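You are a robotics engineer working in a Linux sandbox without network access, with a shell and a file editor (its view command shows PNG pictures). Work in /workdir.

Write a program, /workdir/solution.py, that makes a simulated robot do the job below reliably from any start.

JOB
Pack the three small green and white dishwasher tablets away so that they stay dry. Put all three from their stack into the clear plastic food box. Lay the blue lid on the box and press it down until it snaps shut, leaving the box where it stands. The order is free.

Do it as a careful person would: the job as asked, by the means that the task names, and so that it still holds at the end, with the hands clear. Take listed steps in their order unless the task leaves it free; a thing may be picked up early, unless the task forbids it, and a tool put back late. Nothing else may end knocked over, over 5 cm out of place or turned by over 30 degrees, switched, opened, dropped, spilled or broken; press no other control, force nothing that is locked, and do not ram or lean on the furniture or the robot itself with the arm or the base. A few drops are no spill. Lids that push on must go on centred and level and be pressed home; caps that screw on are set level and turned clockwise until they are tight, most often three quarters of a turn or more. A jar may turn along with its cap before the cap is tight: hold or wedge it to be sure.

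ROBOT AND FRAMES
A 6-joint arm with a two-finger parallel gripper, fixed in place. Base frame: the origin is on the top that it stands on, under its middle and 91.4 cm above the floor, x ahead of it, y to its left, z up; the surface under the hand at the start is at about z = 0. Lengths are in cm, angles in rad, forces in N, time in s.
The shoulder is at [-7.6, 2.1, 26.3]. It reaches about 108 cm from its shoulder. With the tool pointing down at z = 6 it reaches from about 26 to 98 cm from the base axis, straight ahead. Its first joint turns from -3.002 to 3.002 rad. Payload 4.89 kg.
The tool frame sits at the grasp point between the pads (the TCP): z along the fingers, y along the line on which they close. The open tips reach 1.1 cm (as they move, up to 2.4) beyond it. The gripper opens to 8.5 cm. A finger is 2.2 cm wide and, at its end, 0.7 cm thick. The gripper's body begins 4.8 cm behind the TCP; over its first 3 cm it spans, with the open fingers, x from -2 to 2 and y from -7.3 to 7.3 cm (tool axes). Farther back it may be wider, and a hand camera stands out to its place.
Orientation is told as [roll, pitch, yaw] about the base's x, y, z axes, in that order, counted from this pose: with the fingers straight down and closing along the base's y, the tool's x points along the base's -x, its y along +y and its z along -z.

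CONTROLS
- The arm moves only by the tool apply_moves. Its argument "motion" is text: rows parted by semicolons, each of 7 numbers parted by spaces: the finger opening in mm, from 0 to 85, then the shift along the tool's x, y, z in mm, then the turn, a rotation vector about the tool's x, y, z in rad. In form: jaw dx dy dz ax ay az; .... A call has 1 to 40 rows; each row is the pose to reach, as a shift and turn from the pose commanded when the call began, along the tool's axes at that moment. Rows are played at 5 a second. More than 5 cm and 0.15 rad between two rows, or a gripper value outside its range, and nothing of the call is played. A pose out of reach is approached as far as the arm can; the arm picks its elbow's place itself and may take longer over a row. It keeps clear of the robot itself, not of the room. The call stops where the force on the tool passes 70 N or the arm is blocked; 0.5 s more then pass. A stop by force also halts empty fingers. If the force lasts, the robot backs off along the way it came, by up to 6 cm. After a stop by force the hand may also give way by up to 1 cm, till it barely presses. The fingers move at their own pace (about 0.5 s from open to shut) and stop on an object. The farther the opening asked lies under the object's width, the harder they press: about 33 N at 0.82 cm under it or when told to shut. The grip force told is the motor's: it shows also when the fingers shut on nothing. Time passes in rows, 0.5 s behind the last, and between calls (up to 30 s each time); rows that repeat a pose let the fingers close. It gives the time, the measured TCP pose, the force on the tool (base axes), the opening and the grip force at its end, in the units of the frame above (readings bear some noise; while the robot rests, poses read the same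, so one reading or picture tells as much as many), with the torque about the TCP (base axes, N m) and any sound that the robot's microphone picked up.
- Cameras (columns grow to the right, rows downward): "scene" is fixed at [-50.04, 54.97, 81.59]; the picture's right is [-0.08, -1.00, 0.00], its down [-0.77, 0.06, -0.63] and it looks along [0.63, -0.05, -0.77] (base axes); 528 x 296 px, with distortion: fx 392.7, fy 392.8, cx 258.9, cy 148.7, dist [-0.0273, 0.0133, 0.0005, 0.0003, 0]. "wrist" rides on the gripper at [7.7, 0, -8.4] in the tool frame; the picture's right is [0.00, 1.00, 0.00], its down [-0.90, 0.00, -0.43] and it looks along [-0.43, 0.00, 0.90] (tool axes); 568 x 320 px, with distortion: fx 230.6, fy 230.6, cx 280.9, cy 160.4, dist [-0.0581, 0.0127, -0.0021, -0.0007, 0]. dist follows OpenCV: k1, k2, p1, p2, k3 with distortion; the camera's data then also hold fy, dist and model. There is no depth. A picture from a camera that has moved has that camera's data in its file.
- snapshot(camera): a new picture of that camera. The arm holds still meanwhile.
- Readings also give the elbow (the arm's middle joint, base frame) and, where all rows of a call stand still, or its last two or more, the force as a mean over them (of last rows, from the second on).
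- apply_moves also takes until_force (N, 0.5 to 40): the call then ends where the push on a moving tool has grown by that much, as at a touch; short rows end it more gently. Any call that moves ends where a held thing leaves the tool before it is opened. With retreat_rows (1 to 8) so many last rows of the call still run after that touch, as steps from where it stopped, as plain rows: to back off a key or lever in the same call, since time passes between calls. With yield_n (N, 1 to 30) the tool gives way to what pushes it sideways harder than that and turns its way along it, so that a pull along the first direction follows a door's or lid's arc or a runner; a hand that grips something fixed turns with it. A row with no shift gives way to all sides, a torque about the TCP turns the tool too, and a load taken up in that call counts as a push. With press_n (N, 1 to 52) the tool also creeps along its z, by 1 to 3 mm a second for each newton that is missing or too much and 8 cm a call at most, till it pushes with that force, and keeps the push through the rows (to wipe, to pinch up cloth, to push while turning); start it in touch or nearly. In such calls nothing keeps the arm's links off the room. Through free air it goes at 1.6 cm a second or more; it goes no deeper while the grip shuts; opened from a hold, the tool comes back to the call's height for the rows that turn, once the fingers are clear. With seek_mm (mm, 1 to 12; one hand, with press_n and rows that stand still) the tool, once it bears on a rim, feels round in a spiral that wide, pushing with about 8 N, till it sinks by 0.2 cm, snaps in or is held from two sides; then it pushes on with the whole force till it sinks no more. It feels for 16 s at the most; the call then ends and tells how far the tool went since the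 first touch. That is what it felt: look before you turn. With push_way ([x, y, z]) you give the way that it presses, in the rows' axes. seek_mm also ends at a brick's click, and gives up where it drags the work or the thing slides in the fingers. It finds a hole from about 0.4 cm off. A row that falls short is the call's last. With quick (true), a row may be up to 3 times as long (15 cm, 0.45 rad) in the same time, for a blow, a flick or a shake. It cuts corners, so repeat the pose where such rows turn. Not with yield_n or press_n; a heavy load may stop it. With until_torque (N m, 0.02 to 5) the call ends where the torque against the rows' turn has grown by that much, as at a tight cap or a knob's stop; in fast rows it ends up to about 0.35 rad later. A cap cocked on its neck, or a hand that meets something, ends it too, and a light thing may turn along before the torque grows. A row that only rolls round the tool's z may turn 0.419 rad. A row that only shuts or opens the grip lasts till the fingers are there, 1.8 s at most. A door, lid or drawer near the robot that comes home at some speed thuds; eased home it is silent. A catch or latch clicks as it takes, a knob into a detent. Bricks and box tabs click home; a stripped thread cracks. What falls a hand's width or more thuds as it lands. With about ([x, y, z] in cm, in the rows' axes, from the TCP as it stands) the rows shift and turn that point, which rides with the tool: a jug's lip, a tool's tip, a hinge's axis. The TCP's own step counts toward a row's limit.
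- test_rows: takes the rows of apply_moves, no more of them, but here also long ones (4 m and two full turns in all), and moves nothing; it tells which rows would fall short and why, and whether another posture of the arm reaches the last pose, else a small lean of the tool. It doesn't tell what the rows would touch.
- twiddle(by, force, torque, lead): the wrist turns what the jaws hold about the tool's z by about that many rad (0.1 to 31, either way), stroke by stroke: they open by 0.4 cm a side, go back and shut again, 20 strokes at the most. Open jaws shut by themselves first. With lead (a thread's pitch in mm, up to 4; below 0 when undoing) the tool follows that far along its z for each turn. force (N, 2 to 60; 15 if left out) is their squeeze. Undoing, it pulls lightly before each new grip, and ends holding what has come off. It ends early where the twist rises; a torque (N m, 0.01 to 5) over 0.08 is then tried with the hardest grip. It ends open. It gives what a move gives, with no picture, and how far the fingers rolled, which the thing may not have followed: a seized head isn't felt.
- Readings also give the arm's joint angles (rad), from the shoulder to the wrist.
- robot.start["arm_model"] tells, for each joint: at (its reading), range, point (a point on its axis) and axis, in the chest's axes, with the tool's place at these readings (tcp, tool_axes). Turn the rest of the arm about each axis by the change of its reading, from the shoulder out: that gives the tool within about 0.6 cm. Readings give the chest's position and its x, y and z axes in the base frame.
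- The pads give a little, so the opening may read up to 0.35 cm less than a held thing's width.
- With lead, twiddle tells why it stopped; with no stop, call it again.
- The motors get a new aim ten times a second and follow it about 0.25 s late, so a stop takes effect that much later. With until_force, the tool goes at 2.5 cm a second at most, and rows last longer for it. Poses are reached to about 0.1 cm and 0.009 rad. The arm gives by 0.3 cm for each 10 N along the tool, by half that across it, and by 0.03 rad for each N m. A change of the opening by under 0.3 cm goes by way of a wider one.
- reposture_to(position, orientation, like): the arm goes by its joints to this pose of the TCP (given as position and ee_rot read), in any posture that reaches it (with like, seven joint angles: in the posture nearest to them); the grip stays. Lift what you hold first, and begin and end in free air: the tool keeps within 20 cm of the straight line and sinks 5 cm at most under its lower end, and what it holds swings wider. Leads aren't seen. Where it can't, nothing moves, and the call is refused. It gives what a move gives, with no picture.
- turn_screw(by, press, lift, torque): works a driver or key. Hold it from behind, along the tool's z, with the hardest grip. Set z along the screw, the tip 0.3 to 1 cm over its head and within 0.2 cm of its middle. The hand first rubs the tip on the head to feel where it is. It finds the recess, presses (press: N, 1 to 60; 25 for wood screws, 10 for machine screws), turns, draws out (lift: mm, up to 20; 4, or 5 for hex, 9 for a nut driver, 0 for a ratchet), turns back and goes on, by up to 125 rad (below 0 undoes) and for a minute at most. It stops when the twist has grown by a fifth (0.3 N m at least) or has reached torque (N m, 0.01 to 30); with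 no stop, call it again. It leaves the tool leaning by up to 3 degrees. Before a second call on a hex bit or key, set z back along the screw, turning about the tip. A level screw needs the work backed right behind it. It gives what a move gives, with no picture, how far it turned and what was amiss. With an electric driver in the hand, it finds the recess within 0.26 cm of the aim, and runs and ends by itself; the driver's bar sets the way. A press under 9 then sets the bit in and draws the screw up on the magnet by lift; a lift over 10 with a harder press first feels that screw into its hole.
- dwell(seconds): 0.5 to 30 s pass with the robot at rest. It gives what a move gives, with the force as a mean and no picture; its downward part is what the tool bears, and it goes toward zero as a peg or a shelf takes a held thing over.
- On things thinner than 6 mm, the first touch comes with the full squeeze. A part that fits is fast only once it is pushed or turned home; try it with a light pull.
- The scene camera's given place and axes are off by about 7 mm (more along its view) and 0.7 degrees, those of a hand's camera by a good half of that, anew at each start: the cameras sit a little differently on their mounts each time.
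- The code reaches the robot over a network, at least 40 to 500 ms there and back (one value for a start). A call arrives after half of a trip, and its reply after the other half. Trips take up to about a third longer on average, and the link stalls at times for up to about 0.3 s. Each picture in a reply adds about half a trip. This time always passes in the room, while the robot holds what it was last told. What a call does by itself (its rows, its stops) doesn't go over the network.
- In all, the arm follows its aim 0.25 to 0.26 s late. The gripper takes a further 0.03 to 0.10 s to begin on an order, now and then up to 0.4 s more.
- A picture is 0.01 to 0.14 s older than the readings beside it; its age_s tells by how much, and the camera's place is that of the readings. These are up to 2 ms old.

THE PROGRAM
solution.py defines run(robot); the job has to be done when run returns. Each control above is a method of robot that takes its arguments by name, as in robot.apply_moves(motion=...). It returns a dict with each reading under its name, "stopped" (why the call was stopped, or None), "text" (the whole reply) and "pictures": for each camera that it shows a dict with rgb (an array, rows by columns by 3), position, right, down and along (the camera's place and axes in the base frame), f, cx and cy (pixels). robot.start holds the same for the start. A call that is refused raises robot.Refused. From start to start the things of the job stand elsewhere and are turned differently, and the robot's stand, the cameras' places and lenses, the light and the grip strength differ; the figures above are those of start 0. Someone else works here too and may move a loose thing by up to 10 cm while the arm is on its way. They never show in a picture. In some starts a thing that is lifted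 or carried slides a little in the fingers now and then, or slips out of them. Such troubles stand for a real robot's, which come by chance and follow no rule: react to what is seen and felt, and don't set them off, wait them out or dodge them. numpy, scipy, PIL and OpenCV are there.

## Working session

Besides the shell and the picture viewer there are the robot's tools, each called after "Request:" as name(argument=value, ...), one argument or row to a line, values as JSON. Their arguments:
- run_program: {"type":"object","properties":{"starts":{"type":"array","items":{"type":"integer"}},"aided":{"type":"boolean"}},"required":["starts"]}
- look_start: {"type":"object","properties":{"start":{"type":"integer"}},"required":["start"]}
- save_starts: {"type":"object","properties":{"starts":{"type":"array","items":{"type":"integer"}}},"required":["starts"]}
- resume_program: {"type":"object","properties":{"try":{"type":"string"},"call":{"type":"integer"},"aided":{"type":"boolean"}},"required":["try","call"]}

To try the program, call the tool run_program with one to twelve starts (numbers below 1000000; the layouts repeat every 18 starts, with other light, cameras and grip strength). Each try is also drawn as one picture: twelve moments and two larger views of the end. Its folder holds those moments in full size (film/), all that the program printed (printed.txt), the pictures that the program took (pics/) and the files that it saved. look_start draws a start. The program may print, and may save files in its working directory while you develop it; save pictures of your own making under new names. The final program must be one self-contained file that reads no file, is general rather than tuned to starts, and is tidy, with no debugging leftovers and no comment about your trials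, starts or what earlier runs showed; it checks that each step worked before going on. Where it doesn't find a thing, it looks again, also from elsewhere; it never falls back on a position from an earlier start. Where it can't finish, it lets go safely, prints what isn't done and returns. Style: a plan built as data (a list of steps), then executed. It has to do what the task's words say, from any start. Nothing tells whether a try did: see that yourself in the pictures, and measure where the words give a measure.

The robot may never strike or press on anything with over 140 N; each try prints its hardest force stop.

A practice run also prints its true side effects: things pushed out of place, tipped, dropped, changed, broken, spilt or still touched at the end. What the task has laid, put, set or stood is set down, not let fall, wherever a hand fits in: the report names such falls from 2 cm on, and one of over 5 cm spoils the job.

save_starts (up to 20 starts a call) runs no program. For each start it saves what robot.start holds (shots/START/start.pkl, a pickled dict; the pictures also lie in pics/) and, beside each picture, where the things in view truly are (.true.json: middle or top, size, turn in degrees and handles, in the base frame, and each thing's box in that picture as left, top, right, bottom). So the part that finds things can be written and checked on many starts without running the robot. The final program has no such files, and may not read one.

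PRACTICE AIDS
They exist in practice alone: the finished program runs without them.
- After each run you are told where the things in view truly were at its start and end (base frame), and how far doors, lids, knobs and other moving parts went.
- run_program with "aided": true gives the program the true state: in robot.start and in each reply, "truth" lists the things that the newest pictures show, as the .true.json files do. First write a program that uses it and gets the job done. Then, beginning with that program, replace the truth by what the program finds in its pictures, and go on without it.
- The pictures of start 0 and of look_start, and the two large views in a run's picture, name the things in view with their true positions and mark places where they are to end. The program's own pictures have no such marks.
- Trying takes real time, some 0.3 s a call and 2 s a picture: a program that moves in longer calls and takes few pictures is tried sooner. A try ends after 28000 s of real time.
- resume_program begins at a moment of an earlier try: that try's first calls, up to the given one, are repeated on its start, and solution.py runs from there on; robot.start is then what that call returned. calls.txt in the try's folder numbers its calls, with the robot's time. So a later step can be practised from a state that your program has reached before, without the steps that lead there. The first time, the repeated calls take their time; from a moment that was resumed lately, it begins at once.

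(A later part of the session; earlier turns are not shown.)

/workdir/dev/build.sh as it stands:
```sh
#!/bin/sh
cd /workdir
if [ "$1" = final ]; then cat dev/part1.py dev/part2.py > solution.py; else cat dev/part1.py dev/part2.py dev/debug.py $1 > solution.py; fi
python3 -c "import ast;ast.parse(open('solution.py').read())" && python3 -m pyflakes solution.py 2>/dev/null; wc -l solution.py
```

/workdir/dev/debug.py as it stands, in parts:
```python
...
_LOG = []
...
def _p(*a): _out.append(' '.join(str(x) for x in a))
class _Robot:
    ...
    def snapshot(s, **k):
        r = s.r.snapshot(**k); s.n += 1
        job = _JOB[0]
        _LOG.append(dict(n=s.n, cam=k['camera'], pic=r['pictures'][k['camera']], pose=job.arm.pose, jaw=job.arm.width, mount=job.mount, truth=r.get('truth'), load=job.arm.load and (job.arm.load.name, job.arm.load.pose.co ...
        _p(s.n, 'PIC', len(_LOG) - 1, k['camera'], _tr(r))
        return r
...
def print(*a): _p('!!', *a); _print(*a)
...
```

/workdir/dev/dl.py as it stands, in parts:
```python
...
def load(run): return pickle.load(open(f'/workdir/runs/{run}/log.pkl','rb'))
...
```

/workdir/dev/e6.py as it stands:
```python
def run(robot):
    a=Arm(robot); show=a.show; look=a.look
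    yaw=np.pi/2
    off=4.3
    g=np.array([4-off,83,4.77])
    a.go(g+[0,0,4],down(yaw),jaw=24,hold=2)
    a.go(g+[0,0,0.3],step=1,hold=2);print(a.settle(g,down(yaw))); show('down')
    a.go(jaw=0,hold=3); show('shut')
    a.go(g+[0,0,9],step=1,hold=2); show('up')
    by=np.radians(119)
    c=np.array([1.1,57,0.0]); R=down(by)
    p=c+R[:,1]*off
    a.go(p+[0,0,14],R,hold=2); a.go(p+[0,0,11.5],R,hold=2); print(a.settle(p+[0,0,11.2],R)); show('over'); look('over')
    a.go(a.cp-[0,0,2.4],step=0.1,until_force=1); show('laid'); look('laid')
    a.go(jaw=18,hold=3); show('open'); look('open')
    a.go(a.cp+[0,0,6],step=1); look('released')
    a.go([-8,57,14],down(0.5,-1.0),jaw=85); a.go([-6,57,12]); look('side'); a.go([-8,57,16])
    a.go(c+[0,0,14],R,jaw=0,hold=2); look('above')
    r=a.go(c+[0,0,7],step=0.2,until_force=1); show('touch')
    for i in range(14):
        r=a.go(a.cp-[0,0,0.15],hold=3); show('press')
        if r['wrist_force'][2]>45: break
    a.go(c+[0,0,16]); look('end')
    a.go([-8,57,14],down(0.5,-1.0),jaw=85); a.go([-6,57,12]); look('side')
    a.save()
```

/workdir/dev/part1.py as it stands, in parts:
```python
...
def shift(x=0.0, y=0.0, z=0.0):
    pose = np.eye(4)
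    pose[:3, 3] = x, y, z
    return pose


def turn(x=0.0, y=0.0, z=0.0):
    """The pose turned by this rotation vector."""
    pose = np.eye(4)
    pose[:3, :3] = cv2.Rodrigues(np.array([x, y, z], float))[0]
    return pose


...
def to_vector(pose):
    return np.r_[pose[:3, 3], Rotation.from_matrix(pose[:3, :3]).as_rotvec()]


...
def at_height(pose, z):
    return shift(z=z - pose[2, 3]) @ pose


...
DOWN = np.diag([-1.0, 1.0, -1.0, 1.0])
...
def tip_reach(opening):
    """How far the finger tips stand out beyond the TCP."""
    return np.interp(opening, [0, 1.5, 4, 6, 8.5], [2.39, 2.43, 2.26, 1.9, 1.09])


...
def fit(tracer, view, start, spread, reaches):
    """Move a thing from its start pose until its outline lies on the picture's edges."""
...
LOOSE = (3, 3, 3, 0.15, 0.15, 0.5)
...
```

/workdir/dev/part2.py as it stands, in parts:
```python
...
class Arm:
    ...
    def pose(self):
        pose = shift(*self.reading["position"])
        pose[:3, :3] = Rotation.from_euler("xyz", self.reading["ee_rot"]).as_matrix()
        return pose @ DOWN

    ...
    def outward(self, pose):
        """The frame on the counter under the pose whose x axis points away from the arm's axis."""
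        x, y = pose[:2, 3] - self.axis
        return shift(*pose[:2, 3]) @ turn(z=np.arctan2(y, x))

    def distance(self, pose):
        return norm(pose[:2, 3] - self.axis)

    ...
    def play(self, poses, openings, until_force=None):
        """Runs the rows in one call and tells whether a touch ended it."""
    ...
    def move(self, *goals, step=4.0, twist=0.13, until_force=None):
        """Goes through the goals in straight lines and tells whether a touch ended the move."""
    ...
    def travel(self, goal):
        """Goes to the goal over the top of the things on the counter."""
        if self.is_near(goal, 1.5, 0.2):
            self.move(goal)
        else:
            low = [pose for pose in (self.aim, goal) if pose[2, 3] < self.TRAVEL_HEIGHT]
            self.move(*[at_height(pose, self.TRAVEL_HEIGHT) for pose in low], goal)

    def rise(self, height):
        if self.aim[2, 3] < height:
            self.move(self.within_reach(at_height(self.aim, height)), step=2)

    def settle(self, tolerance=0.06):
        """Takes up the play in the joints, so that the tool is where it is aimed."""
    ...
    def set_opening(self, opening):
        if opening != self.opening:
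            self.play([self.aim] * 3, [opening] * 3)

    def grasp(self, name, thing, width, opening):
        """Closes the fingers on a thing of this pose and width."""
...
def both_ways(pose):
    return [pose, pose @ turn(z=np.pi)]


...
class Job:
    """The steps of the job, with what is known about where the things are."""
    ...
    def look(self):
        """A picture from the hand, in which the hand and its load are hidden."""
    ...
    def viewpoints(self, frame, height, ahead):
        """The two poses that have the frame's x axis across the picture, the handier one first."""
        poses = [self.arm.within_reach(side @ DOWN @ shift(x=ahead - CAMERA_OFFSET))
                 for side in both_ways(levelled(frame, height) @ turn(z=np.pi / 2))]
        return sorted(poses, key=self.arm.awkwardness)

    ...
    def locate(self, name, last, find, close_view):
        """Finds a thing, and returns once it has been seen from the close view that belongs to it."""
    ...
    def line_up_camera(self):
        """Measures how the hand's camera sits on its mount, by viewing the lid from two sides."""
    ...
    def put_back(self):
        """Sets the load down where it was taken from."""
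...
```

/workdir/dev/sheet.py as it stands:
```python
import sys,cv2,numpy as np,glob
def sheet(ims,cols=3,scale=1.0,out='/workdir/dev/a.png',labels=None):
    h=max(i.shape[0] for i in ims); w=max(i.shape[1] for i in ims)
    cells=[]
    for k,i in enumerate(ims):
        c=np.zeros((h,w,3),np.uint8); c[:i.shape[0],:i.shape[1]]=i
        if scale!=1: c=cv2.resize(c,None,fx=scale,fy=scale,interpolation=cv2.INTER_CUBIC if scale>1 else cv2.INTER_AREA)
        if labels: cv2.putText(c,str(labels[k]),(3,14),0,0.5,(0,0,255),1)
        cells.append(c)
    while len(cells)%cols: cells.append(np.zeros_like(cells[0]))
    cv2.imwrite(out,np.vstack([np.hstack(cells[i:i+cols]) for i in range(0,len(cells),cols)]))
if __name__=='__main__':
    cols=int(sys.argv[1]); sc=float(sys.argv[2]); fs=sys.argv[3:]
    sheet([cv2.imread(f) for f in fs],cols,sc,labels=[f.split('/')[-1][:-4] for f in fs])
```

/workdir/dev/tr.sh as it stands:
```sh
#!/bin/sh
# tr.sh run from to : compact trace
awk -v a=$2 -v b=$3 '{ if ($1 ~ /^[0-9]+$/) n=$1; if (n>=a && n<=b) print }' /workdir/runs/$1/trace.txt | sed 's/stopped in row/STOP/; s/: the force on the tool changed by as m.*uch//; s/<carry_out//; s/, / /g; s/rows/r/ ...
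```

View /workdir/dev/a.png

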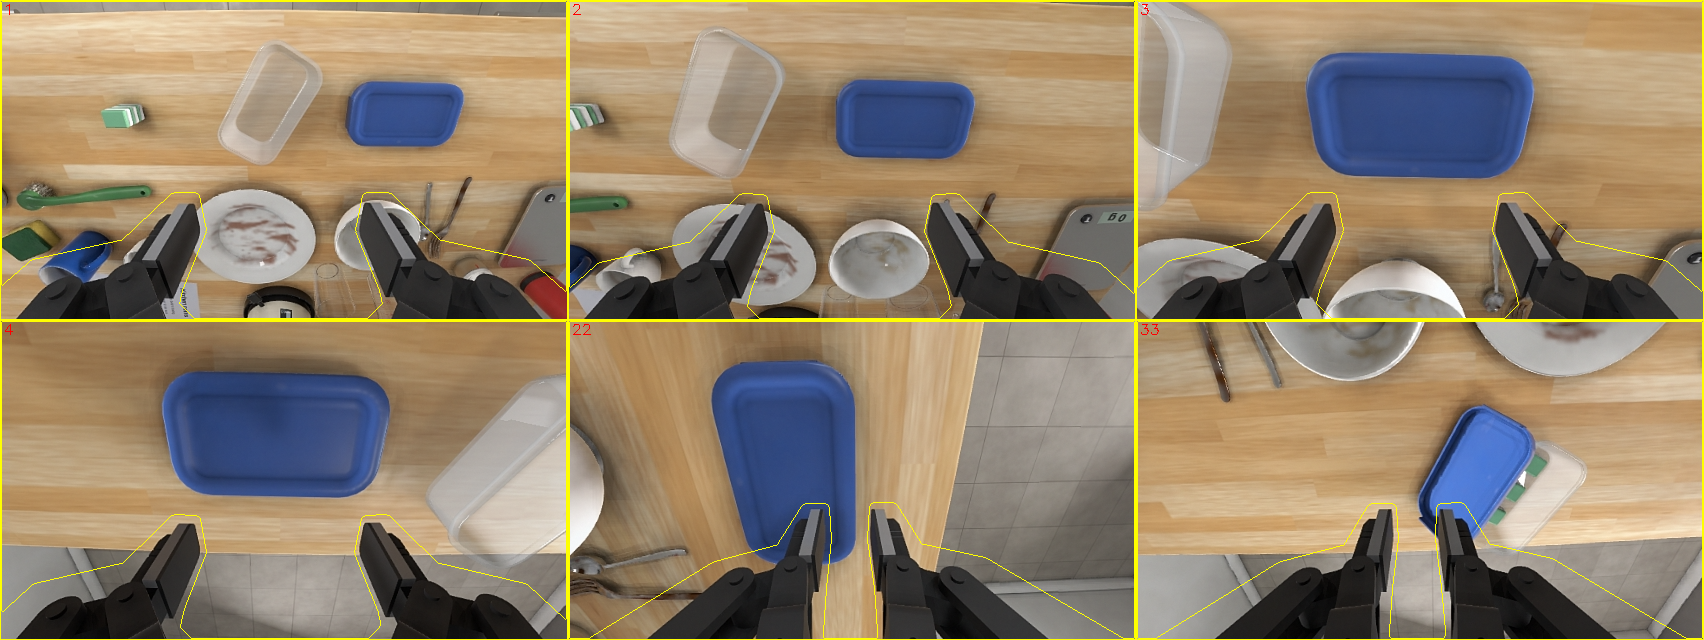

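```bash
cd /workdir; cat > dev/x3.py <<'E'


def _exp(robot):
    job = Job(robot); arm = job.arm
    job.box = shift(2.3, 62.2) @ turn(z=np.radians(-30)); job.lid = shift(4, 83, 1.9) @ turn(z=np.pi / 2)
    job.line_up_camera()
    for trial in range(2):
        lid = job.locate("lid", job.lid, job.see_lid, lambda l: job.viewpoints(l, height=15, ahead=6)[0])
        frame = min(both_ways(lid), key=lambda fr: arm.distance(fr @ shift(x=9)))
        hand = shift(x=8.5 + 1.1 - 0.1, z=-1.5 + tip_reach(4.8)) @ turn(z=np.pi * trial)
        grip = frame @ hand @ DOWN
        out = frame @ shift(x=0.8) @ hand @ DOWN
        arm.set_opening(6.2)
        arm.travel(at_height(out, 10))
        job.look()
        print('touch', arm.move(out, step=0.4, until_force=3))
        arm.settle()
        job.look()
        arm.move(grip, step=0.3)
        arm.settle()
        job.look()
        try:
            arm.grasp("lid", frame, 4.8, opening=0.0)
        except Trouble as t:
            print(t); arm.rise(14); continue
        job.measure_held_lid = lambda v: _p('held', *(lambda r: (np.round(to_vector(DOWN @ inv(arm.pose) @ r.pose), 3).tolist(), r.match, r.seen))(fit(lid_edges, v, arm.pose @ arm.load.pose, LOOSE, (24, 14, 8, 5, 3, 2, 2))))
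        try:
            job.look()
            arm.move(shift(z=8.0) @ arm.aim, step=1)
            job.look(); robot.snapshot(camera='scene')
            arm.move(shift(x=-6.0) @ arm.aim, arm.aim, step=3)
            job.look()
            job.put_back()
        except Trouble as t:
            print(t); arm.rise(14)
_run = _exp
E
dev/build.sh dev/x3.py
```

```text
1187 solution.py
```

Request:
resume_program(
  try="012_start4",
  call=84,
  aided=true,
)

```text
start 4: the program crashed; ended at 197 s after 34 calls; force stops 0; side effects: food box/cap is still touched; picture: runs/015_start4/film.png
truly, at the start (base frame, cm): dishwasher tablet middle [4.0, 40.0, 4.0], turned -90.0 degrees; food box top [2.3, 62.2, 0.4], turned -30.0 degrees; dishwasher tablet middle [4.0, 40.0, 2.4], turned -90.0 degrees; dishwasher tablet middle [4.0, 40.0, 0.8], turned -90.0 degrees; food box middle [2.3, 62.2, 3.0], turned -30.0 degrees; dish brush middle [19.5, 27.0, 2.0], turned -87.0 degrees
truly, at the end (base frame, cm): dishwasher tablet middle [6.2, 60.0, 1.2], turned -121.0 degrees; food box top [2.3, 62.2, 0.4], turned -30.0 degrees; dishwasher tablet middle [-1.7, 64.6, 1.2], turned -119.0 degrees; dishwasher tablet middle [2.3, 62.3, 1.2], turned -121.0 degrees; food box middle [2.3, 62.2, 3.0], turned -30.0 degrees; lid middle [-0.5, 82.9, 9.4], turned -99.0 degrees; dishwasher power button middle [-6.3, 70.8, -14.3], slid to -0.0 (shut 0.0, open 0.2); dishwasher program dial middle [-7.2, 64.8, -13.7], turned to 0.0 degrees (shut 0.0, open 240.0); cereal bowl middle [25.0, 81.0, 3.4], turned -90.0 degrees; teaspoon middle [24.0, 93.0, 0.7], turned 7.0 degrees; dinner plate middle [29.5, 58.5, 1.3], turned -90.0 degrees; fork middle [25.5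, 98.5, 1.1], turned -6.0 degrees; tumbler middle [41.0, 75.0, 4.6], turned -90.0 degrees
truly, parts that move: dishwasher power button slides from 0 (shut) to 2 (open) mm: -0 at the start, -0 to -0 on the way, -0 at the end; dishwasher program dial turns from 0 (shut) to 240 (open) degrees: 0 at the start, 0 to 0 on the way, 0 at the end; end drawer slides from 0 (shut) to 420 (open) mm: 0 at the start, 0 to 0 on the way, 0 at the end; kitchen scale tare button slides from 0 (shut) to 2 (open) mm: -0 at the start, -0 to -0 on the way, -0 at the end; kettle switch turns from 0 (shut) to 14 (open) degrees: 0 at the start, 0 to 0 on the way, 0 at the end
touch False
Traceback (most recent call last):
  File "solution.py", line 1149, in run
    try: _run(_Robot(robot))
         ~~~~^^^^^^^^^^^^^^^
  File "solution.py", line 1182, in _exp
    arm.move(shift(x=-6.0) @ arm.aim, arm.aim, step=3)
    ~~~~~~~~^^^^^^^^^^^^^^^^^^^^^^^^^^^^^^^^^^^^^^^^^^
  File "solution.py", line 625, in move
    if self.play(part, [self.opening] * len(part), until_force):
       ~~~~~~~~~^^^^^^^^^^^^^^^^^^^^^^^^^^^^^^^^^^^^^^^^^^^^^^^
  File "solution.py", line 600, in play
    self.reading = self.robot.apply_moves(motion=motion, **guard)
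                   ~~~~~~~~~~~~~~~~~~~~~~^^^^^^^^^^^^^^^^^^^^^^^^
  File "solution.py", line 1116, in apply_moves
    r = s.r.apply_moves(**k); s.n += 1; s.last = r
Refused: row 1 steps farther than a row can; nothing moved
```

```bash
cd /workdir; dev/tr.sh 015_start4 12 400 220 | grep -v "see_box"; tail -3 runs/015_start4/calls.txt | cut -c1-600; cd dev; python3 dl.py 015_start4 5 6 7 8 9 10
```

```text
12 t161 set_opening<_exp<run 3 r  [2.54 82.83 15.11] [0.0 0.002 3.14] [-0.5 -0.1 -0.2] 6.19 0.1  
13 t166 move<travel<_exp 22 r  [3.43 77.02 12.92] [0.003 0.002 0.339] [-0.2 0.5 0.1] 6.15 0.1  
14 t170 move<travel<_exp 17 r  [4.17 72.77 10.03] [0.002 0.003 -1.569] [0.0 -0.3 0.6] 6.15 0.0  
15 PIC 5 wrist dish [6.2 60.0 1.2] -121.0 t0 | dish [-1.7 64.6 1.2] -119.0 t0 | dish [2.3 62.3 1.2] -121.0 t0 | food [2.3 62.2 3.0] -30.0 t0 | lid [4.0 83.0 1.8] -90.0 t0
16 t174 move<_exp<run 19 r 3 [4.08 72.81 2.46] [0.002 0.003 -1.569] [0.4 -0.3 0.3] 6.15 0.0  
!! touch False
17 t175 settle<_exp<run 1 r  [4.01 72.77 2.56] [-0.004 0.0 -1.574] [0.0 0.1 -0.5] 6.15 0.0  
18 t176 settle<_exp<run 1 r  [4.05 72.72 2.56] [-0.004 0.002 -1.574] [-0.6 -0.7 -0.2] 6.15 0.1  
19 t177 settle<_exp<run 1 r  [4.04 72.73 2.56] [0.002 -0.005 -1.574] [0.2 0.1 0.0] 6.15 0.0  
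20 PIC 6 wrist dish [6.2 60.0 1.2] -121.0 t0 | dish [-1.7 64.6 1.2] -119.0 t0 | dish [2.3 62.3 1.2] -121.0 t0 | food [2.3 62.2 3.0] -30.0 t0 | lid [4.0 83.0 1.8] -90.0 t0
21 t178 move<_exp<run 4 r  [4.05 73.54 2.5] [0.002 -0.007 -1.574] [-0.8 0.3 -0.1] 6.15 0.1  
22 t179 settle<_exp<run 1 r  [3.95 73.49 2.52] [0.003 0.007 -1.574] [0.8 -0.7 0.3] 6.15 0.0  
23 t180 settle<_exp<run 1 r  [3.95 73.49 2.52] [0.001 -0.007 -1.575] [-0.1 -0.2 0.1] 6.15 0.1  
24 t180 settle<_exp<run 1 r  [4.06 73.57 2.53] [-0.003 0.002 -1.574] [0.5 -0.2 0.3] 6.15 0.1  
25 PIC 7 wrist dish [6.2 60.0 1.2] -121.0 t0 | dish [-1.7 64.6 1.2] -119.0 t0 | dish [2.3 62.3 1.2] -121.0 t0 | food [2.3 62.2 3.0] -30.0 t0 | lid [4.0 83.0 1.8] -90.0 t0
26 t182 grasp<_exp<run 4 r  [4.05 73.55 2.54] [-0.003 0.0 -1.574] [-0.1 -0.3 0.4] 4.99 21.1  
27 PIC 8 wrist dish [6.2 60.0 1.2] -121.0 t0 | dish [-1.7 64.6 1.2] -119.0 t0 | dish [2.3 62.3 1.2] -121.0 t0 | food [2.3 62.2 3.0] -30.0 t0 | lid [4.0 83.0 1.8] -90.0 t0
held [-9.463 -0.019 -0.644 0.004 -0.001 0.005] 1.0 0.3
28 t185 move<_exp<run 9 r  [4.02 73.52 10.58] [-0.003 0.0 -1.574] [0.0 0.2 -0.8] 4.99 20.7  
29 PIC 9 wrist dish [6.2 60.0 1.2] -121.0 t0 | dish [-1.7 64.6 1.2] -119.0 t0 | dish [2.3 62.3 1.2] -121.0 t0 | food [2.3 62.2 3.0] -30.0 t0 | lid [4.0 83.0 9.9] -90.0 t0
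held [-9.478 0.005 -0.654 0.005 -0.001 0.005] 1.0 0.3
30 PIC 10 scene dish [6.2 60.0 1.2] -121.0 t0 | dish [-1.7 64.6 1.2] -119.0 t0 | dish [2.3 62.3 1.2] -121.0 t0 | food [2.3 62.2 3.0] -30.0 t0 | lid [4.0 83.0 9.9] -90.0 t0
31 t190 move<_exp<run 22 r  [1.37 73.5 10.52] [0.002 -0.003 1.244] [1.6 0.8 -0.7] 4.99 21.0  
32 t195 move<_exp<run 22 r  [-1.29 73.44 10.55] [-0.001 0.0 -2.211] [0.5 1.4 -0.9] 4.99 20.2  
33 t196 move<_exp<run 22 r  [-1.92 73.48 10.6] [0.007 0.005 -1.726] [0.1 -0.4 -0.1] 4.99 20.9  [('out of reach approached as far as the arm can' 'row 5 (row 5: joint 6 at its end (1 is at the shoulder); short by 0.0 cm a
115 189.9 s apply_moves
116 194.9 s apply_moves
117 196.4 s apply_moves
```

View /workdir/dev/a.png

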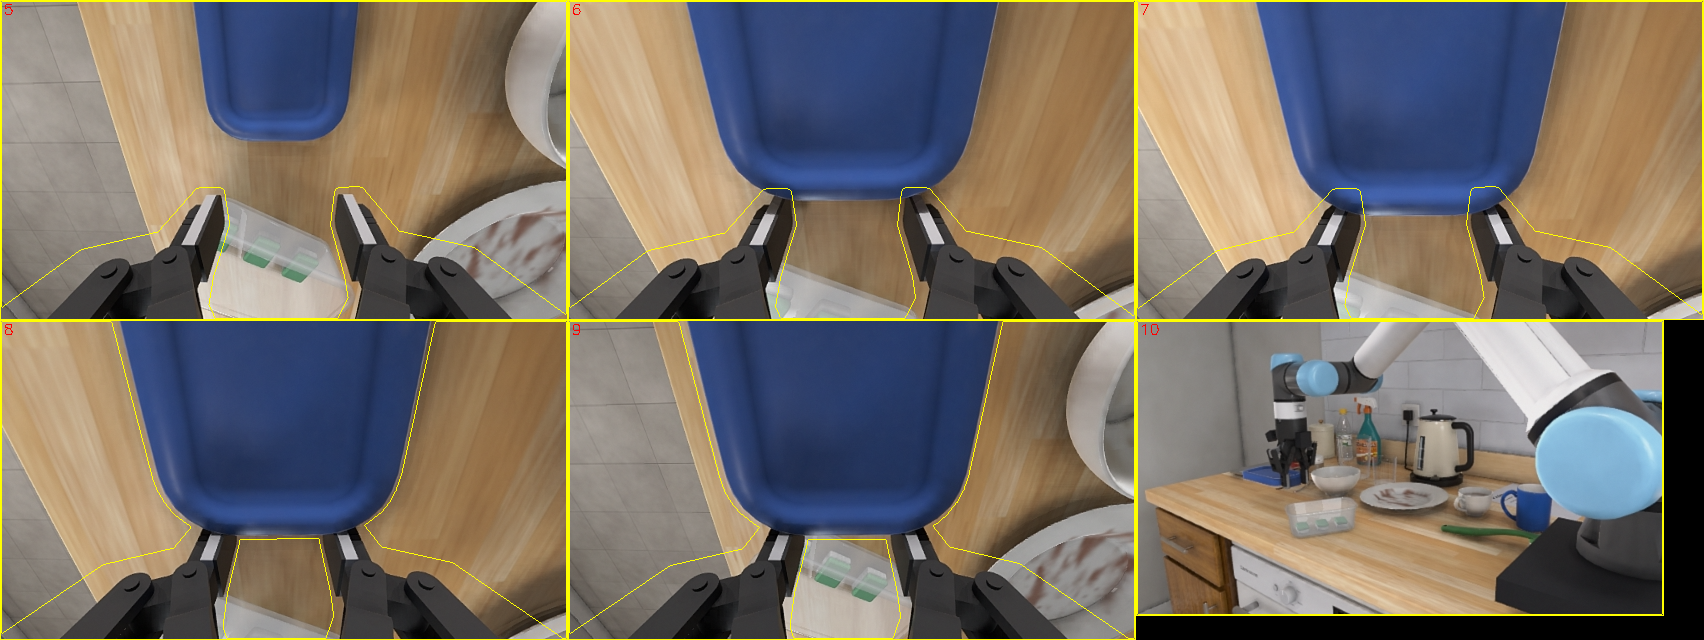

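```bash
cd /workdir; cat > dev/x3.py <<'E'


def _true_lid():
    return [(t['centre'], t.get('yaw'), t.get('tilt')) for t in _LOG[-1]['truth'] if t['name'] == 'lid']
def _exp(robot):
    job = Job(robot); arm = job.arm
    job.box = shift(2.3, 62.2) @ turn(z=np.radians(-30)); job.lid = shift(4, 83, 1.9) @ turn(z=np.pi / 2)
    job.line_up_camera()
    for trial in range(12):
        lid = job.locate("lid", job.lid, job.see_lid, lambda l: job.viewpoints(arm.outward(l), height=15, ahead=6)[0])
        frame = min(both_ways(lid), key=lambda fr: arm.distance(fr @ shift(x=9)))
        hand = shift(x=8.5 + 1.1 - 0.1, z=-1.5 + tip_reach(5)) @ turn(z=np.pi)
        grip = frame @ hand @ DOWN
        out = frame @ shift(x=0.8) @ hand @ DOWN
        arm.set_opening(6.3)
        arm.travel(at_height(out, 10))
        if arm.move(out, step=0.4, until_force=3): print('touch')
        arm.settle()
        arm.move(grip, step=0.3)
        try:
            arm.grasp("lid", frame, 5.0, opening=0.0)
        except Trouble as t:
            print(t); arm.rise(14); continue
        res = []
        def held(v):
            r = fit(lid_edges, v, arm.pose @ arm.load.pose, LOOSE, (24, 14, 8, 5, 3, 2, 2))
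            t = _true_lid()
            res.append('%s m%.1f s%.1f dz%s t%s w%.2f' % (np.round(to_vector(DOWN @ inv(arm.pose) @ r.pose), 2).tolist(), r.match, r.seen, t and round(t[0][0][2] - arm.pose[2, 3], 2), t and t[0][2], arm.width))
        job.measure_held_lid = held
        try:
            job.look()
            arm.move(shift(z=8.0) @ arm.aim, step=1)
            arm.move(shift(y=3.0) @ arm.aim, arm.aim, shift(y=3.0) @ arm.aim, arm.aim, step=1)
            arm.move(shift(y=3.0) @ arm.aim, arm.aim, shift(y=3.0) @ arm.aim, arm.aim, step=1)
            job.look()
            job.put_back()
        except Trouble as t:
            res.append(str(t)); arm.rise(14)
        _p('RES', trial, *res[-1:])
_run = _exp
E
dev/build.sh dev/x3.py
```

```text
1191 solution.py
```

Request:
resume_program(
  try="012_start4",
  call=84,
  aided=true,
)

```text
start 4: the program ran to its end; ended at 486 s after 177 calls; force stops 0; side effects: none; picture: runs/016_start4/film.png
truly, at the start (base frame, cm): dishwasher tablet middle [4.0, 40.0, 4.0], turned -90.0 degrees; food box top [2.3, 62.2, 0.4], turned -30.0 degrees; dishwasher tablet middle [4.0, 40.0, 2.4], turned -90.0 degrees; dishwasher tablet middle [4.0, 40.0, 0.8], turned -90.0 degrees; food box middle [2.3, 62.2, 3.0], turned -30.0 degrees; dish brush middle [19.5, 27.0, 2.0], turned -87.0 degrees
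truly, at the end (base frame, cm): dishwasher tablet middle [6.2, 60.0, 1.2], turned -121.0 degrees; food box top [2.3, 62.2, 0.4], turned -30.0 degrees; dishwasher tablet middle [-1.7, 64.6, 1.2], turned -119.0 degrees; dishwasher tablet middle [2.3, 62.3, 1.2], turned -121.0 degrees; food box middle [2.3, 62.2, 3.0], turned -30.0 degrees; lid middle [3.7, 85.2, 1.8], turned -92.0 degrees; cereal bowl middle [25.0, 81.0, 3.4], turned -90.0 degrees; dishwasher power button middle [-6.3, 70.8, -14.3], slid to -0.0 (shut 0.0, open 0.2); dishwasher program dial middle [-7.2, 64.8, -13.7], turned to 0.0 degrees (shut 0.0, open 240.0); teaspoon middle [24.0, 93.0, 0.7], turned 7.0 degrees; dinner plate middle [29.5, 58.5, 1.3], turned -90.0 degrees; fork middle [25.5, 98.5, 1.1], turned -6.0 degrees; tumbler middle [41.0, 75.0, 4.6], turned -90.0 degrees; measuring jug middle [42.5, 91.0, 7.3], turned 80.0 degrees; end drawer middle [11.4, 112.5, -15.4], slid to 0.0 (shut 0.0, open 42.0)
truly, parts that move: dishwasher power button slides from 0 (shut) to 2 (open) mm: -0 at the start, -0 to -0 on the way, -0 at the end; dishwasher program dial turns from 0 (shut) to 240 (open) degrees: 0 at the start, 0 to 0 on the way, 0 at the end; end drawer slides from 0 (shut) to 420 (open) mm: 0 at the start, 0 to 0 on the way, 0 at the end; kitchen scale tare button slides from 0 (shut) to 2 (open) mm: -0 at the start, -0 to -0 on the way, -0 at the end; kettle switch turns from 0 (shut) to 14 (open) degrees: 0 at the start, 0 to 0 on the way, 0 at the end
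the fingers closed to 0.0 cm, not on the lid
the fingers closed to 0.0 cm, not on the lid
the fingers closed to 0.0 cm, not on the lid
the fingers closed to 0.0 cm, not on the lid
the fingers closed to 0.0 cm, not on the lid
the fingers closed to 0.0 cm, not on the lid
the fingers closed to 0.0 cm, not on the lid
the fingers closed to 0.0 cm, not on the lid
```

```bash
cd /workdir; grep "RES\|!!" runs/016_start4/trace.txt
```

```text
RES 0 [9.53, -0.01, -0.75, 0.0, 0.0, 3.14] m0.0 s0.0 dz-0.76 t0 w4.99
RES 1 [9.47, 0.02, -0.64, 0.0, 0.0, -3.14] m0.0 s0.0 dz-1.08 t3 w5.00
!! the fingers closed to 0.0 cm, not on the lid
!! the fingers closed to 0.0 cm, not on the lid
!! the fingers closed to 0.0 cm, not on the lid
!! the fingers closed to 0.0 cm, not on the lid
RES 6 [9.44, -0.03, -0.53, 0.01, 0.0, 3.14] m0.0 s0.0 dz-0.6 t0 w5.01
!! the fingers closed to 0.0 cm, not on the lid
!! the fingers closed to 0.0 cm, not on the lid
!! the fingers closed to 0.0 cm, not on the lid
!! the fingers closed to 0.0 cm, not on the lid
RES 11 [9.43, -0.01, -0.57, -0.0, -0.0, 3.14] m0.0 s0.0 dz-0.65 t0 w5.00
```

```bash
cd /workdir; dev/tr.sh 016_start4 10 110 200 | grep -v "see_box" | sed 's/dish \[[^]]*\] [-0-9.]* t[0-9]* | //g; s/food \[[^]]*\] [-0-9.]* t[0-9]* | //g' | head -110
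```

```text
10 t160 move<travel<locate 4 r  [2.56 82.8 15.15] [0.003 0.0 -3.116] [0.0 -0.5 -1.3] 2.55 0.0  
11 PIC 4 wrist lid [4.0 83.0 1.8] -90.0 t0
     see_lid (4.03 83.04 1.90 y89.7 t0.0)
12 t161 set_opening<_exp<run 3 r  [2.55 82.82 15.15] [0.002 0.0 -3.116] [-0.3 -0.7 0.1] 6.28 0.0  
13 t165 move<travel<_exp 15 r  [4.14 72.77 10.13] [0.002 -0.002 1.569] [-0.4 0.4 0.6] 6.28 0.1  
14 t169 move<_exp<run 19 r 3 [4.12 72.96 2.49] [0.002 -0.002 1.569] [0.1 0.1 -0.5] 6.28 0.0  
15 t170 settle<_exp<run 1 r  [4.02 72.74 2.49] [0.002 -0.002 1.569] [-0.2 0.3 0.0] 6.28 0.1  
16 t171 move<_exp<run 4 r  [4.01 73.5 2.6] [0.002 -0.002 1.569] [0.1 -0.9 0.3] 6.28 0.1  
17 t173 grasp<_exp<run 4 r  [4.01 73.51 2.63] [0.002 -0.002 1.569] [0.2 1.5 0.3] 4.99 20.6  
18 PIC 5 wrist lid [4.0 83.0 1.8] -90.0 t0
19 t175 move<_exp<run 9 r  [4.05 73.63 10.5] [0.002 -0.002 1.569] [-0.3 -0.7 -0.3] 4.99 20.7  
20 t178 move<_exp<run 13 r  [4.04 73.64 10.55] [0.002 -0.002 1.569] [-0.8 0.2 0.2] 4.99 20.6  
21 t182 move<_exp<run 13 r  [4.03 73.59 10.46] [0.002 -0.002 1.569] [-0.2 -0.3 0.0] 4.99 21.0  
22 PIC 6 wrist lid [4.0 83.1 9.7] -90.0 t0
23 t183 move<travel<put_back 2 r  [4.1 73.51 11.56] [0.002 -0.002 1.569] [-0.1 0.0 -0.9] 4.99 20.7  
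24 t187 move<put_back<_exp 20 r 2 [4.06 73.41 3.63] [0.002 -0.002 1.569] [-0.8 0.1 -0.5] 4.99 21.2  
25 t190 move<put_back<_exp 13 r 1.5 [4.09 73.52 2.63] [0.002 -0.002 1.569] [-0.8 -0.5 0.8] 4.99 20.7 STOP 12  
26 t194 release<put_back<_exp 15 r  [4.08 73.52 2.62] [0.002 -0.002 1.569] [0.2 0.1 -0.5] 5.49 0.0  
27 t196 move<put_back<_exp 6 r  [4.01 73.44 8.64] [0.002 -0.002 1.569] [0.3 -0.4 -0.4] 5.49 0.1  
RES 0 [9.53 -0.01 -0.75 0.0 0.0 3.14] m0.0 s0.0 dz-0.76 t0 w4.99
28 t199 move<travel<locate 14 r  [5.72 83.06 15.05] [-0.002 -0.004 0.019] [0.3 0.6 0.4] 5.49 0.0  
29 PIC 7 wrist lid [4.1 83.0 1.8] -90.0 t0
     see_lid (4.09 82.98 1.90 y89.8 t0.0)
30 t201 set_opening<_exp<run 3 r  [5.71 83.06 15.05] [-0.002 -0.004 0.021] [-0.1 -0.1 -0.1] 6.37 0.0  
31 t204 move<travel<_exp 14 r  [4.05 72.67 9.98] [-0.002 0.0 1.567] [-0.4 1.6 0.8] 6.37 0.1  
32 t209 move<_exp<run 19 r 3 [4.07 72.62 2.57] [-0.002 0.0 1.567] [-0.2 0.8 -0.5] 6.37 0.1  
33 t209 settle<_exp<run 1 r  [4.03 72.6 2.47] [-0.002 0.0 1.567] [-0.4 0.0 -0.2] 6.37 0.0  
34 t210 settle<_exp<run 1 r  [4.07 72.75 2.45] [-0.002 0.0 1.567] [0.3 0.3 -0.1] 6.37 0.1  
35 t211 settle<_exp<run 1 r  [3.96 72.68 2.46] [-0.002 0.0 1.567] [0.6 0.8 0.2] 6.37 0.1  
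36 t212 move<_exp<run 4 r  [4.08 73.51 2.53] [-0.002 0.0 1.567] [0.2 0.3 0.5] 6.37 0.1  
37 t214 grasp<_exp<run 4 r  [4.07 73.51 2.54] [-0.002 0.0 1.567] [-0.3 -0.4 0.3] 5.0 20.9  
38 PIC 8 wrist lid [4.1 83.0 1.8] -90.0 t0
39 t216 move<_exp<run 9 r  [4.03 73.55 10.49] [-0.002 0.002 1.567] [-0.8 -0.3 -0.9] 5.0 21.1  
40 t219 move<_exp<run 13 r  [4.07 73.5 10.42] [0.004 -0.003 1.567] [0.6 0.1 -0.4] 5.0 20.7  
41 t223 move<_exp<run 13 r  [4.02 73.5 10.48] [0.004 -0.003 1.567] [-0.1 0.5 0.2] 5.0 20.6  
42 PIC 9 wrist lid [4.0 83.1 9.4] -90.0 t3
43 t224 move<travel<put_back 2 r  [4.1 73.58 11.39] [0.004 -0.003 1.567] [0.1 -0.6 0.2] 5.0 20.7  
44 t228 move<put_back<_exp 20 r 2 [4.12 73.45 3.52] [0.004 -0.002 1.571] [-0.3 -0.9 0.5] 5.0 20.5  
45 t231 move<put_back<_exp 13 r 1.5 [4.08 73.51 2.56] [0.004 0.0 1.569] [0.1 -0.5 0.8] 5.0 20.2 STOP 12  
46 t235 release<put_back<_exp 15 r  [4.04 73.47 2.54] [0.004 0.0 1.569] [-0.3 0.2 0.2] 5.52 0.0  
47 t237 move<put_back<_exp 6 r  [4.05 73.38 8.55] [0.004 0.0 1.569] [0.0 -0.3 0.1] 5.52 0.0  
RES 1 [9.47 0.02 -0.64 0.0 0.0 -3.14] m0.0 s0.0 dz-1.08 t3 w5.00
48 t240 move<travel<locate 14 r  [5.72 83.02 15.06] [-0.002 -0.002 0.021] [-0.1 0.0 1.2] 5.52 0.0  
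49 PIC 10 wrist lid [4.0 83.0 1.8] -90.0 t0
     see_lid (3.97 82.95 1.90 y89.9 t0.0)
50 t242 set_opening<_exp<run 3 r  [5.71 83.02 15.06] [-0.002 -0.002 0.022] [-0.4 0.5 0.1] 6.32 0.0  
51 t245 move<travel<_exp 14 r  [3.9 72.59 10.03] [-0.002 0.0 1.569] [-0.1 -0.1 0.8] 6.32 0.0  
52 t250 move<_exp<run 19 r 3 [3.89 72.63 2.41] [-0.002 0.002 1.569] [0.3 0.2 0.3] 6.32 0.0  
53 t250 settle<_exp<run 1 r  [3.97 72.69 2.54] [-0.002 0.0 1.569] [-1.2 -0.4 0.6] 6.32 0.0  
54 t251 settle<_exp<run 1 r  [3.97 72.69 2.53] [-0.002 0.0 1.569] [0.0 -0.4 0.0] 6.32 0.0  
55 t252 settle<_exp<run 1 r  [3.96 72.58 2.53] [-0.002 0.0 1.569] [-0.2 0.6 -0.6] 6.32 0.0  
56 t253 move<_exp<run 4 r  [3.93 73.38 2.44] [-0.002 0.0 1.569] [0.2 0.2 -0.5] 6.32 0.0  
57 t255 grasp<_exp<run 4 r  [3.93 73.38 2.44] [-0.002 0.0 1.569] [-0.6 -0.6 0.5] 0.03 17.0  
58 t256 set_opening<grasp<_exp 3 r  [3.93 73.38 2.44] [-0.002 0.0 1.569] [-0.6 -1.2 0.9] 1.0 0.0  
!! the fingers closed to 0.0 cm not on the lid
59 t258 move<rise<_exp 7 r  [4.0 73.4 13.89] [-0.002 0.0 1.569] [0.3 1.3 1.0] 1.0 0.0  
60 t261 move<travel<locate 13 r  [5.65 82.94 14.97] [-0.002 0.005 0.026] [0.1 -0.2 0.6] 1.0 0.1  
61 PIC 11 wrist lid [3.9 83.1 1.8] -90.0 t0
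     see_lid (3.91 83.05 1.90 y89.5 t0.0)
62 t263 set_opening<_exp<run 3 r  [5.64 82.94 14.98] [-0.002 0.005 0.026] [0.0 -0.7 -0.3] 6.36 0.0  
63 t266 move<travel<_exp 14 r  [3.87 72.61 9.85] [0.003 -0.004 1.562] [0.1 -0.2 0.5] 6.36 0.2  
64 t271 move<_exp<run 19 r 3 [3.79 72.73 2.42] [0.003 -0.004 1.562] [-0.6 0.3 0.0] 6.36 0.0  
65 t272 settle<_exp<run 1 r  [3.87 72.66 2.42] [-0.002 0.003 1.562] [-0.1 0.0 0.2] 6.36 0.1  
66 t272 settle<_exp<run 1 r  [3.79 72.75 2.53] [-0.002 0.003 1.562] [0.3 -1.7 0.0] 6.36 0.1  
67 t274 move<_exp<run 4 r  [3.79 73.53 2.55] [0.003 -0.003 1.562] [1.0 0.8 -0.1] 6.36 0.1  
68 t276 grasp<_exp<run 4 r  [3.79 73.53 2.55] [0.003 -0.003 1.562] [0.1 0.2 0.1] 0.01 16.6  
69 t277 set_opening<grasp<_exp 3 r  [3.79 73.53 2.55] [0.003 -0.003 1.562] [-0.3 0.2 0.3] 1.02 0.1  
!! the fingers closed to 0.0 cm not on the lid
70 t279 move<rise<_exp 7 r  [3.81 73.57 14.05] [0.003 -0.003 1.562] [-0.1 0.5 0.0] 1.02 0.1  
71 t282 move<travel<locate 13 r  [5.55 83.2 15.14] [-0.003 0.002 0.028] [0.0 -0.2 -0.1] 1.02 0.1  
72 PIC 12 wrist lid [3.9 83.3 1.8] -89.0 t0
     see_lid (3.94 83.31 1.90 y-89.1 t0.0)
73 t284 set_opening<_exp<run 3 r  [5.56 83.2 15.14] [-0.003 0.002 0.03] [-0.4 0.9 -0.2] 6.34 0.0  
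74 t287 move<travel<_exp 15 r  [4.12 72.95 10.1] [0.0 -0.005 1.59] [-0.8 0.2 -0.5] 6.34 0.1  
75 t292 move<_exp<run 19 r 3 [4.01 73.01 2.43] [0.0 -0.004 1.59] [-0.4 -0.2 -0.2] 6.34 0.0  
76 t292 settle<_exp<run 1 r  [4.03 73.01 2.57] [0.0 -0.005 1.59] [0.4 0.0 0.7] 6.34 0.1  
77 t293 settle<_exp<run 1 r  [4.13 73.05 2.4] [0.002 0.007 1.581] [-0.6 -1.0 0.0] 6.34 0.0  
78 t294 settle<_exp<run 1 r  [4.08 72.98 2.54] [-0.005 0.0 1.59] [0.3 0.5 0.1] 6.34 0.1  
79 t295 move<_exp<run 4 r  [4.04 73.83 2.55] [-0.005 0.002 1.59] [0.8 0.2 -0.7] 6.34 0.0  
80 t297 grasp<_exp<run 4 r  [4.05 73.83 2.56] [-0.005 0.002 1.59] [-0.6 0.2 -0.8] 0.0 16.6  
81 t298 set_opening<grasp<_exp 3 r  [4.05 73.83 2.56] [-0.005 0.002 1.59] [-0.6 -0.7 0.5] 0.97 0.1  
!! the fingers closed to 0.0 cm not on the lid
82 t300 move<rise<_exp 7 r  [4.11 73.89 14.05] [-0.005 0.002 1.59] [0.7 -0.7 0.3] 0.97 0.0  
83 t304 move<travel<locate 14 r  [5.73 83.41 15.07] [0.0 0.005 0.026] [0.7 -0.7 -0.3] 0.97 0.0  
84 PIC 13 wrist lid [3.9 83.6 1.8] -91.0 t0
     see_lid (3.90 83.55 1.90 y88.5 t0.0)
85 t306 set_opening<_exp<run 3 r  [5.72 83.38 15.04] [0.0 0.005 0.028] [-0.5 0.2 0.6] 6.34 0.1  
86 t309 move<travel<_exp 14 r  [3.78 73.26 10.28] [-0.002 -0.002 1.546] [-0.8 -0.1 -0.6] 6.34 0.1  
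87 t313 move<_exp<run 19 r 3 [3.7 73.31 2.58] [-0.002 -0.002 1.546] [0.9 0.6 0.3] 6.34 0.0  
88 t314 settle<_exp<run 1 r  [3.64 73.25 2.47] [-0.002 -0.002 1.546] [-0.3 0.5 1.0] 6.34 0.2  
89 t316 move<_exp<run 4 r  [3.62 74.0 2.55] [-0.002 0.0 1.546] [-0.2 0.0 0.4] 6.34 0.0  
90 t317 grasp<_exp<run 4 r  [3.62 74.01 2.57] [-0.002 0.0 1.546] [0.2 -0.2 -0.2] 0.0 15.7 STOP 4: the held thing left the tool; the commande 
91 t318 move<play<grasp 2 r  [3.65 74.05 2.52] [-0.002 0.0 1.546] [-0.1 0.9 -0.1] 0.0 15.6  
92 t319 set_opening<grasp<_exp 3 r  [3.65 74.05 2.52] [-0.002 0.0 1.546] [-0.8 0.0 0.6] 1.01 0.0  
!! the fingers closed to 0.0 cm not on the lid
93 t321 move<rise<_exp 7 r  [3.56 74.06 13.99] [-0.002 -0.002 1.546] [-0.4 0.1 -0.4] 1.01 0.1  
94 t324 move<travel<locate 13 r  [5.6 83.5 14.94] [-0.005 0.002 0.023] [0.4 -0.8 -0.7] 1.01 0.1  
95 PIC 14 wrist lid [3.8 83.8 1.8] -94.0 t0
     see_lid (3.78 83.82 1.90 y86.2 t0.0)
96 t326 set_opening<_exp<run 3 r  [5.6 83.5 14.95] [-0.004 0.0 0.024] [-0.1 0.9 -0.1] 6.31 0.2  
97 t330 move<travel<_exp 14 r  [3.07 73.53 10.01] [0.002 -0.006 1.504] [0.8 0.5 0.0] 6.31 0.1  
98 t334 move<_exp<run 19 r 3 [3.07 73.52 2.56] [0.002 -0.006 1.504] [0.2 -0.8 0.3] 6.31 0.1  
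99 t335 settle<_exp<run 1 r  [3.14 73.56 2.53] [-0.005 0.002 1.504] [-0.4 -0.1 -0.5] 6.31 0.1  
100 t335 settle<_exp<run 1 r  [3.11 73.58 2.49] [0.002 0.007 1.505] [0.5 1.2 -0.4] 6.31 0.0  
101 t336 settle<_exp<run 1 r  [3.11 73.59 2.4] [0.002 -0.007 1.505] [0.3 0.0 0.5] 6.31 0.1  
102 t338 move<_exp<run 4 r  [3.13 74.39 2.36] [0.002 -0.005 1.505] [-0.3 -0.2 0.3] 6.31 0.1  
103 t339 grasp<_exp<run 4 r  [3.13 74.4 2.38] [0.002 -0.005 1.505] [0.5 0.2 -0.2] 5.01 20.9  
104 PIC 15 wrist lid [3.8 83.9 1.8] -94.0 t0
105 t342 move<_exp<run 9 r  [3.06 74.36 10.37] [0.002 -0.005 1.505] [-0.1 -0.3 0.1] 5.01 21.1  
106 t345 move<_exp<run 13 r  [3.2 74.35 10.35] [0.002 -0.005 1.505] [-0.1 0.8 -1.0] 5.01 20.5  
```

```bash
cd /workdir; python3 - <<'E'
s=open('dev/x3.py').read()
s=s.replace("hand = shift(x=8.5 + 1.1 - 0.1, z=","hand = shift(x=8.5 + 1.1 - 0.35, z=").replace("frame @ shift(x=0.8) @ hand","frame @ shift(x=1.0) @ hand").replace("set_opening(6.3)","set_opening(5.8)")
s=s.replace("""        arm.move(grip, step=0.3)
        try:
""","""        arm.move(grip, step=0.12)
        ops = [5.8, 5.45, 5.45, 5.1, 5.1, 4.75, 4.75]
        arm.play([frame @ shift(x=-0.04 * k) @ hand @ DOWN for k in range(len(ops))], ops)
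        frame = arm.pose @ inv(shift(x=9.5, z=-1.5 + tip_reach(5)) @ turn(z=np.pi) @ DOWN)
        try:
""")
s=s.replace("""            job.look()
            job.put_back()
""","""            job.look()
            arm.load.taken_at = arm.load.taken_at @ shift(x=0.5)
            job.put_back()
""").replace("range(12)","range(14)")
open('dev/x3.py','w').write(s)
E
dev/build.sh dev/x3.py
```

```text
1195 solution.py
```

Request:
resume_program(
  try="012_start4",
  call=84,
  aided=true,
)

```text
start 4: the program crashed; ended at 589 s after 206 calls; force stops 1, the hardest at 70 N; side effects: none; picture: runs/017_start4/film.png
truly, at the start (base frame, cm): dishwasher tablet middle [4.0, 40.0, 4.0], turned -90.0 degrees; food box top [2.3, 62.2, 0.4], turned -30.0 degrees; dishwasher tablet middle [4.0, 40.0, 2.4], turned -90.0 degrees; dishwasher tablet middle [4.0, 40.0, 0.8], turned -90.0 degrees; food box middle [2.3, 62.2, 3.0], turned -30.0 degrees; dish brush middle [19.5, 27.0, 2.0], turned -87.0 degrees
truly, at the end (base frame, cm): dishwasher tablet middle [5.0, 59.2, 1.2], turned -116.0 degrees; food box top [1.0, 59.4, 0.4], turned -25.0 degrees; dishwasher tablet middle [-1.7, 62.3, 1.2], turned -115.0 degrees; dishwasher tablet middle [1.2, 61.0, 1.2], turned -115.0 degrees; food box middle [1.0, 59.4, 3.0], turned -25.0 degrees; lid middle [4.3, 80.0, 1.8], turned -92.0 degrees; dishwasher power button middle [-6.3, 70.8, -14.3], slid to -0.0 (shut 0.0, open 0.2); dishwasher program dial middle [-7.2, 64.8, -13.7], turned to 0.0 degrees (shut 0.0, open 240.0); cereal bowl middle [25.0, 81.0, 3.4], turned -90.0 degrees; dinner plate middle [29.5, 58.5, 1.3], turned -90.0 degrees; tumbler middle [41.0, 75.0, 4.6], turned -90.0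 degrees; teacup middle [31.5, 38.5, 3.1], turned 160.0 degrees; kettle switch middle [45.4, 58.2, 3.8], turned to 0.0 degrees (shut 0.0, open 14.0); measuring jug middle [42.5, 91.0, 7.3], turned 80.0 degrees
truly, parts that move: dishwasher power button slides from 0 (shut) to 2 (open) mm: -0 at the start, -0 to -0 on the way, -0 at the end; dishwasher program dial turns from 0 (shut) to 240 (open) degrees: 0 at the start, 0 to 0 on the way, 0 at the end; end drawer slides from 0 (shut) to 420 (open) mm: 0 at the start, 0 to 0 on the way, 0 at the end; kitchen scale tare button slides from 0 (shut) to 2 (open) mm: -0 at the start, -0 to -0 on the way, -0 at the end; kettle switch turns from 0 (shut) to 14 (open) degrees: 0 at the start, 0 to 0 on the way, 0 at the end
touch
touch
Traceback (most recent call last):
  File "solution.py", line 1149, in run
    try: _run(_Robot(robot))
         ~~~~^^^^^^^^^^^^^^^
  File "solution.py", line 1172, in _exp
    arm.play([frame @ shift(x=-0.04 * k) @ hand @ DOWN for k in range(len(ops))], ops)
    ~~~~~~~~^^^^^^^^^^^^^^^^^^^^^^^^^^^^^^^^^^^^^^^^^^^^^^^^^^^^^^^^^^^^^^^^^^^^^^^^^^
  File "solution.py", line 613, in play
    raise Trouble(f"the arm was {stopped}")
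<run_path>.Trouble: the arm was stopped in row 2: the force on the tool passed its limit at 70 N (the readings are from after the stop); the commanded pose is now the measured one
```

```bash
cd /workdir; r=$(ls runs | tail -1); grep "RES\|!!" runs/$r/trace.txt
```

```text
RES 0 [9.46, 0.05, -0.6, -0.0, -0.0, -3.14] m0.0 s0.0 dz-0.64 t0 w5.02
RES 1 [9.46, 0.03, -0.59, 0.0, -0.0, -3.14] m0.0 s0.0 dz-1.21 t4 w5.00
RES 2 [9.49, -0.0, -0.6, -0.0, 0.0, -3.14] m0.0 s0.0 dz-1.06 t3 w5.00
RES 3 [9.51, 0.01, -0.61, -0.0, 0.01, -3.14] m0.0 s0.0 dz-0.53 t0 w5.03
RES 4 [9.49, -0.01, -0.59, 0.0, 0.0, -3.14] m0.0 s0.0 dz-1.12 t4 w5.01
RES 5 [9.5, 0.0, -0.59, -0.0, -0.0, -3.14] m0.0 s0.0 dz-0.69 t0 w5.03
RES 6 [9.5, 0.02, -0.59, 0.0, 0.0, -3.14] m0.0 s0.0 dz-0.59 t0 w5.01
!! touch
RES 7 the lid is no longer in the fingers
RES 8 [9.49, -0.02, -0.6, 0.0, -0.01, -3.14] m0.0 s0.0 dz-1.42 t5 w5.01
RES 9 [9.51, 0.0, -0.59, 0.0, 0.0, -3.14] m0.0 s0.0 dz-0.51 t0 w5.01
!! touch
```

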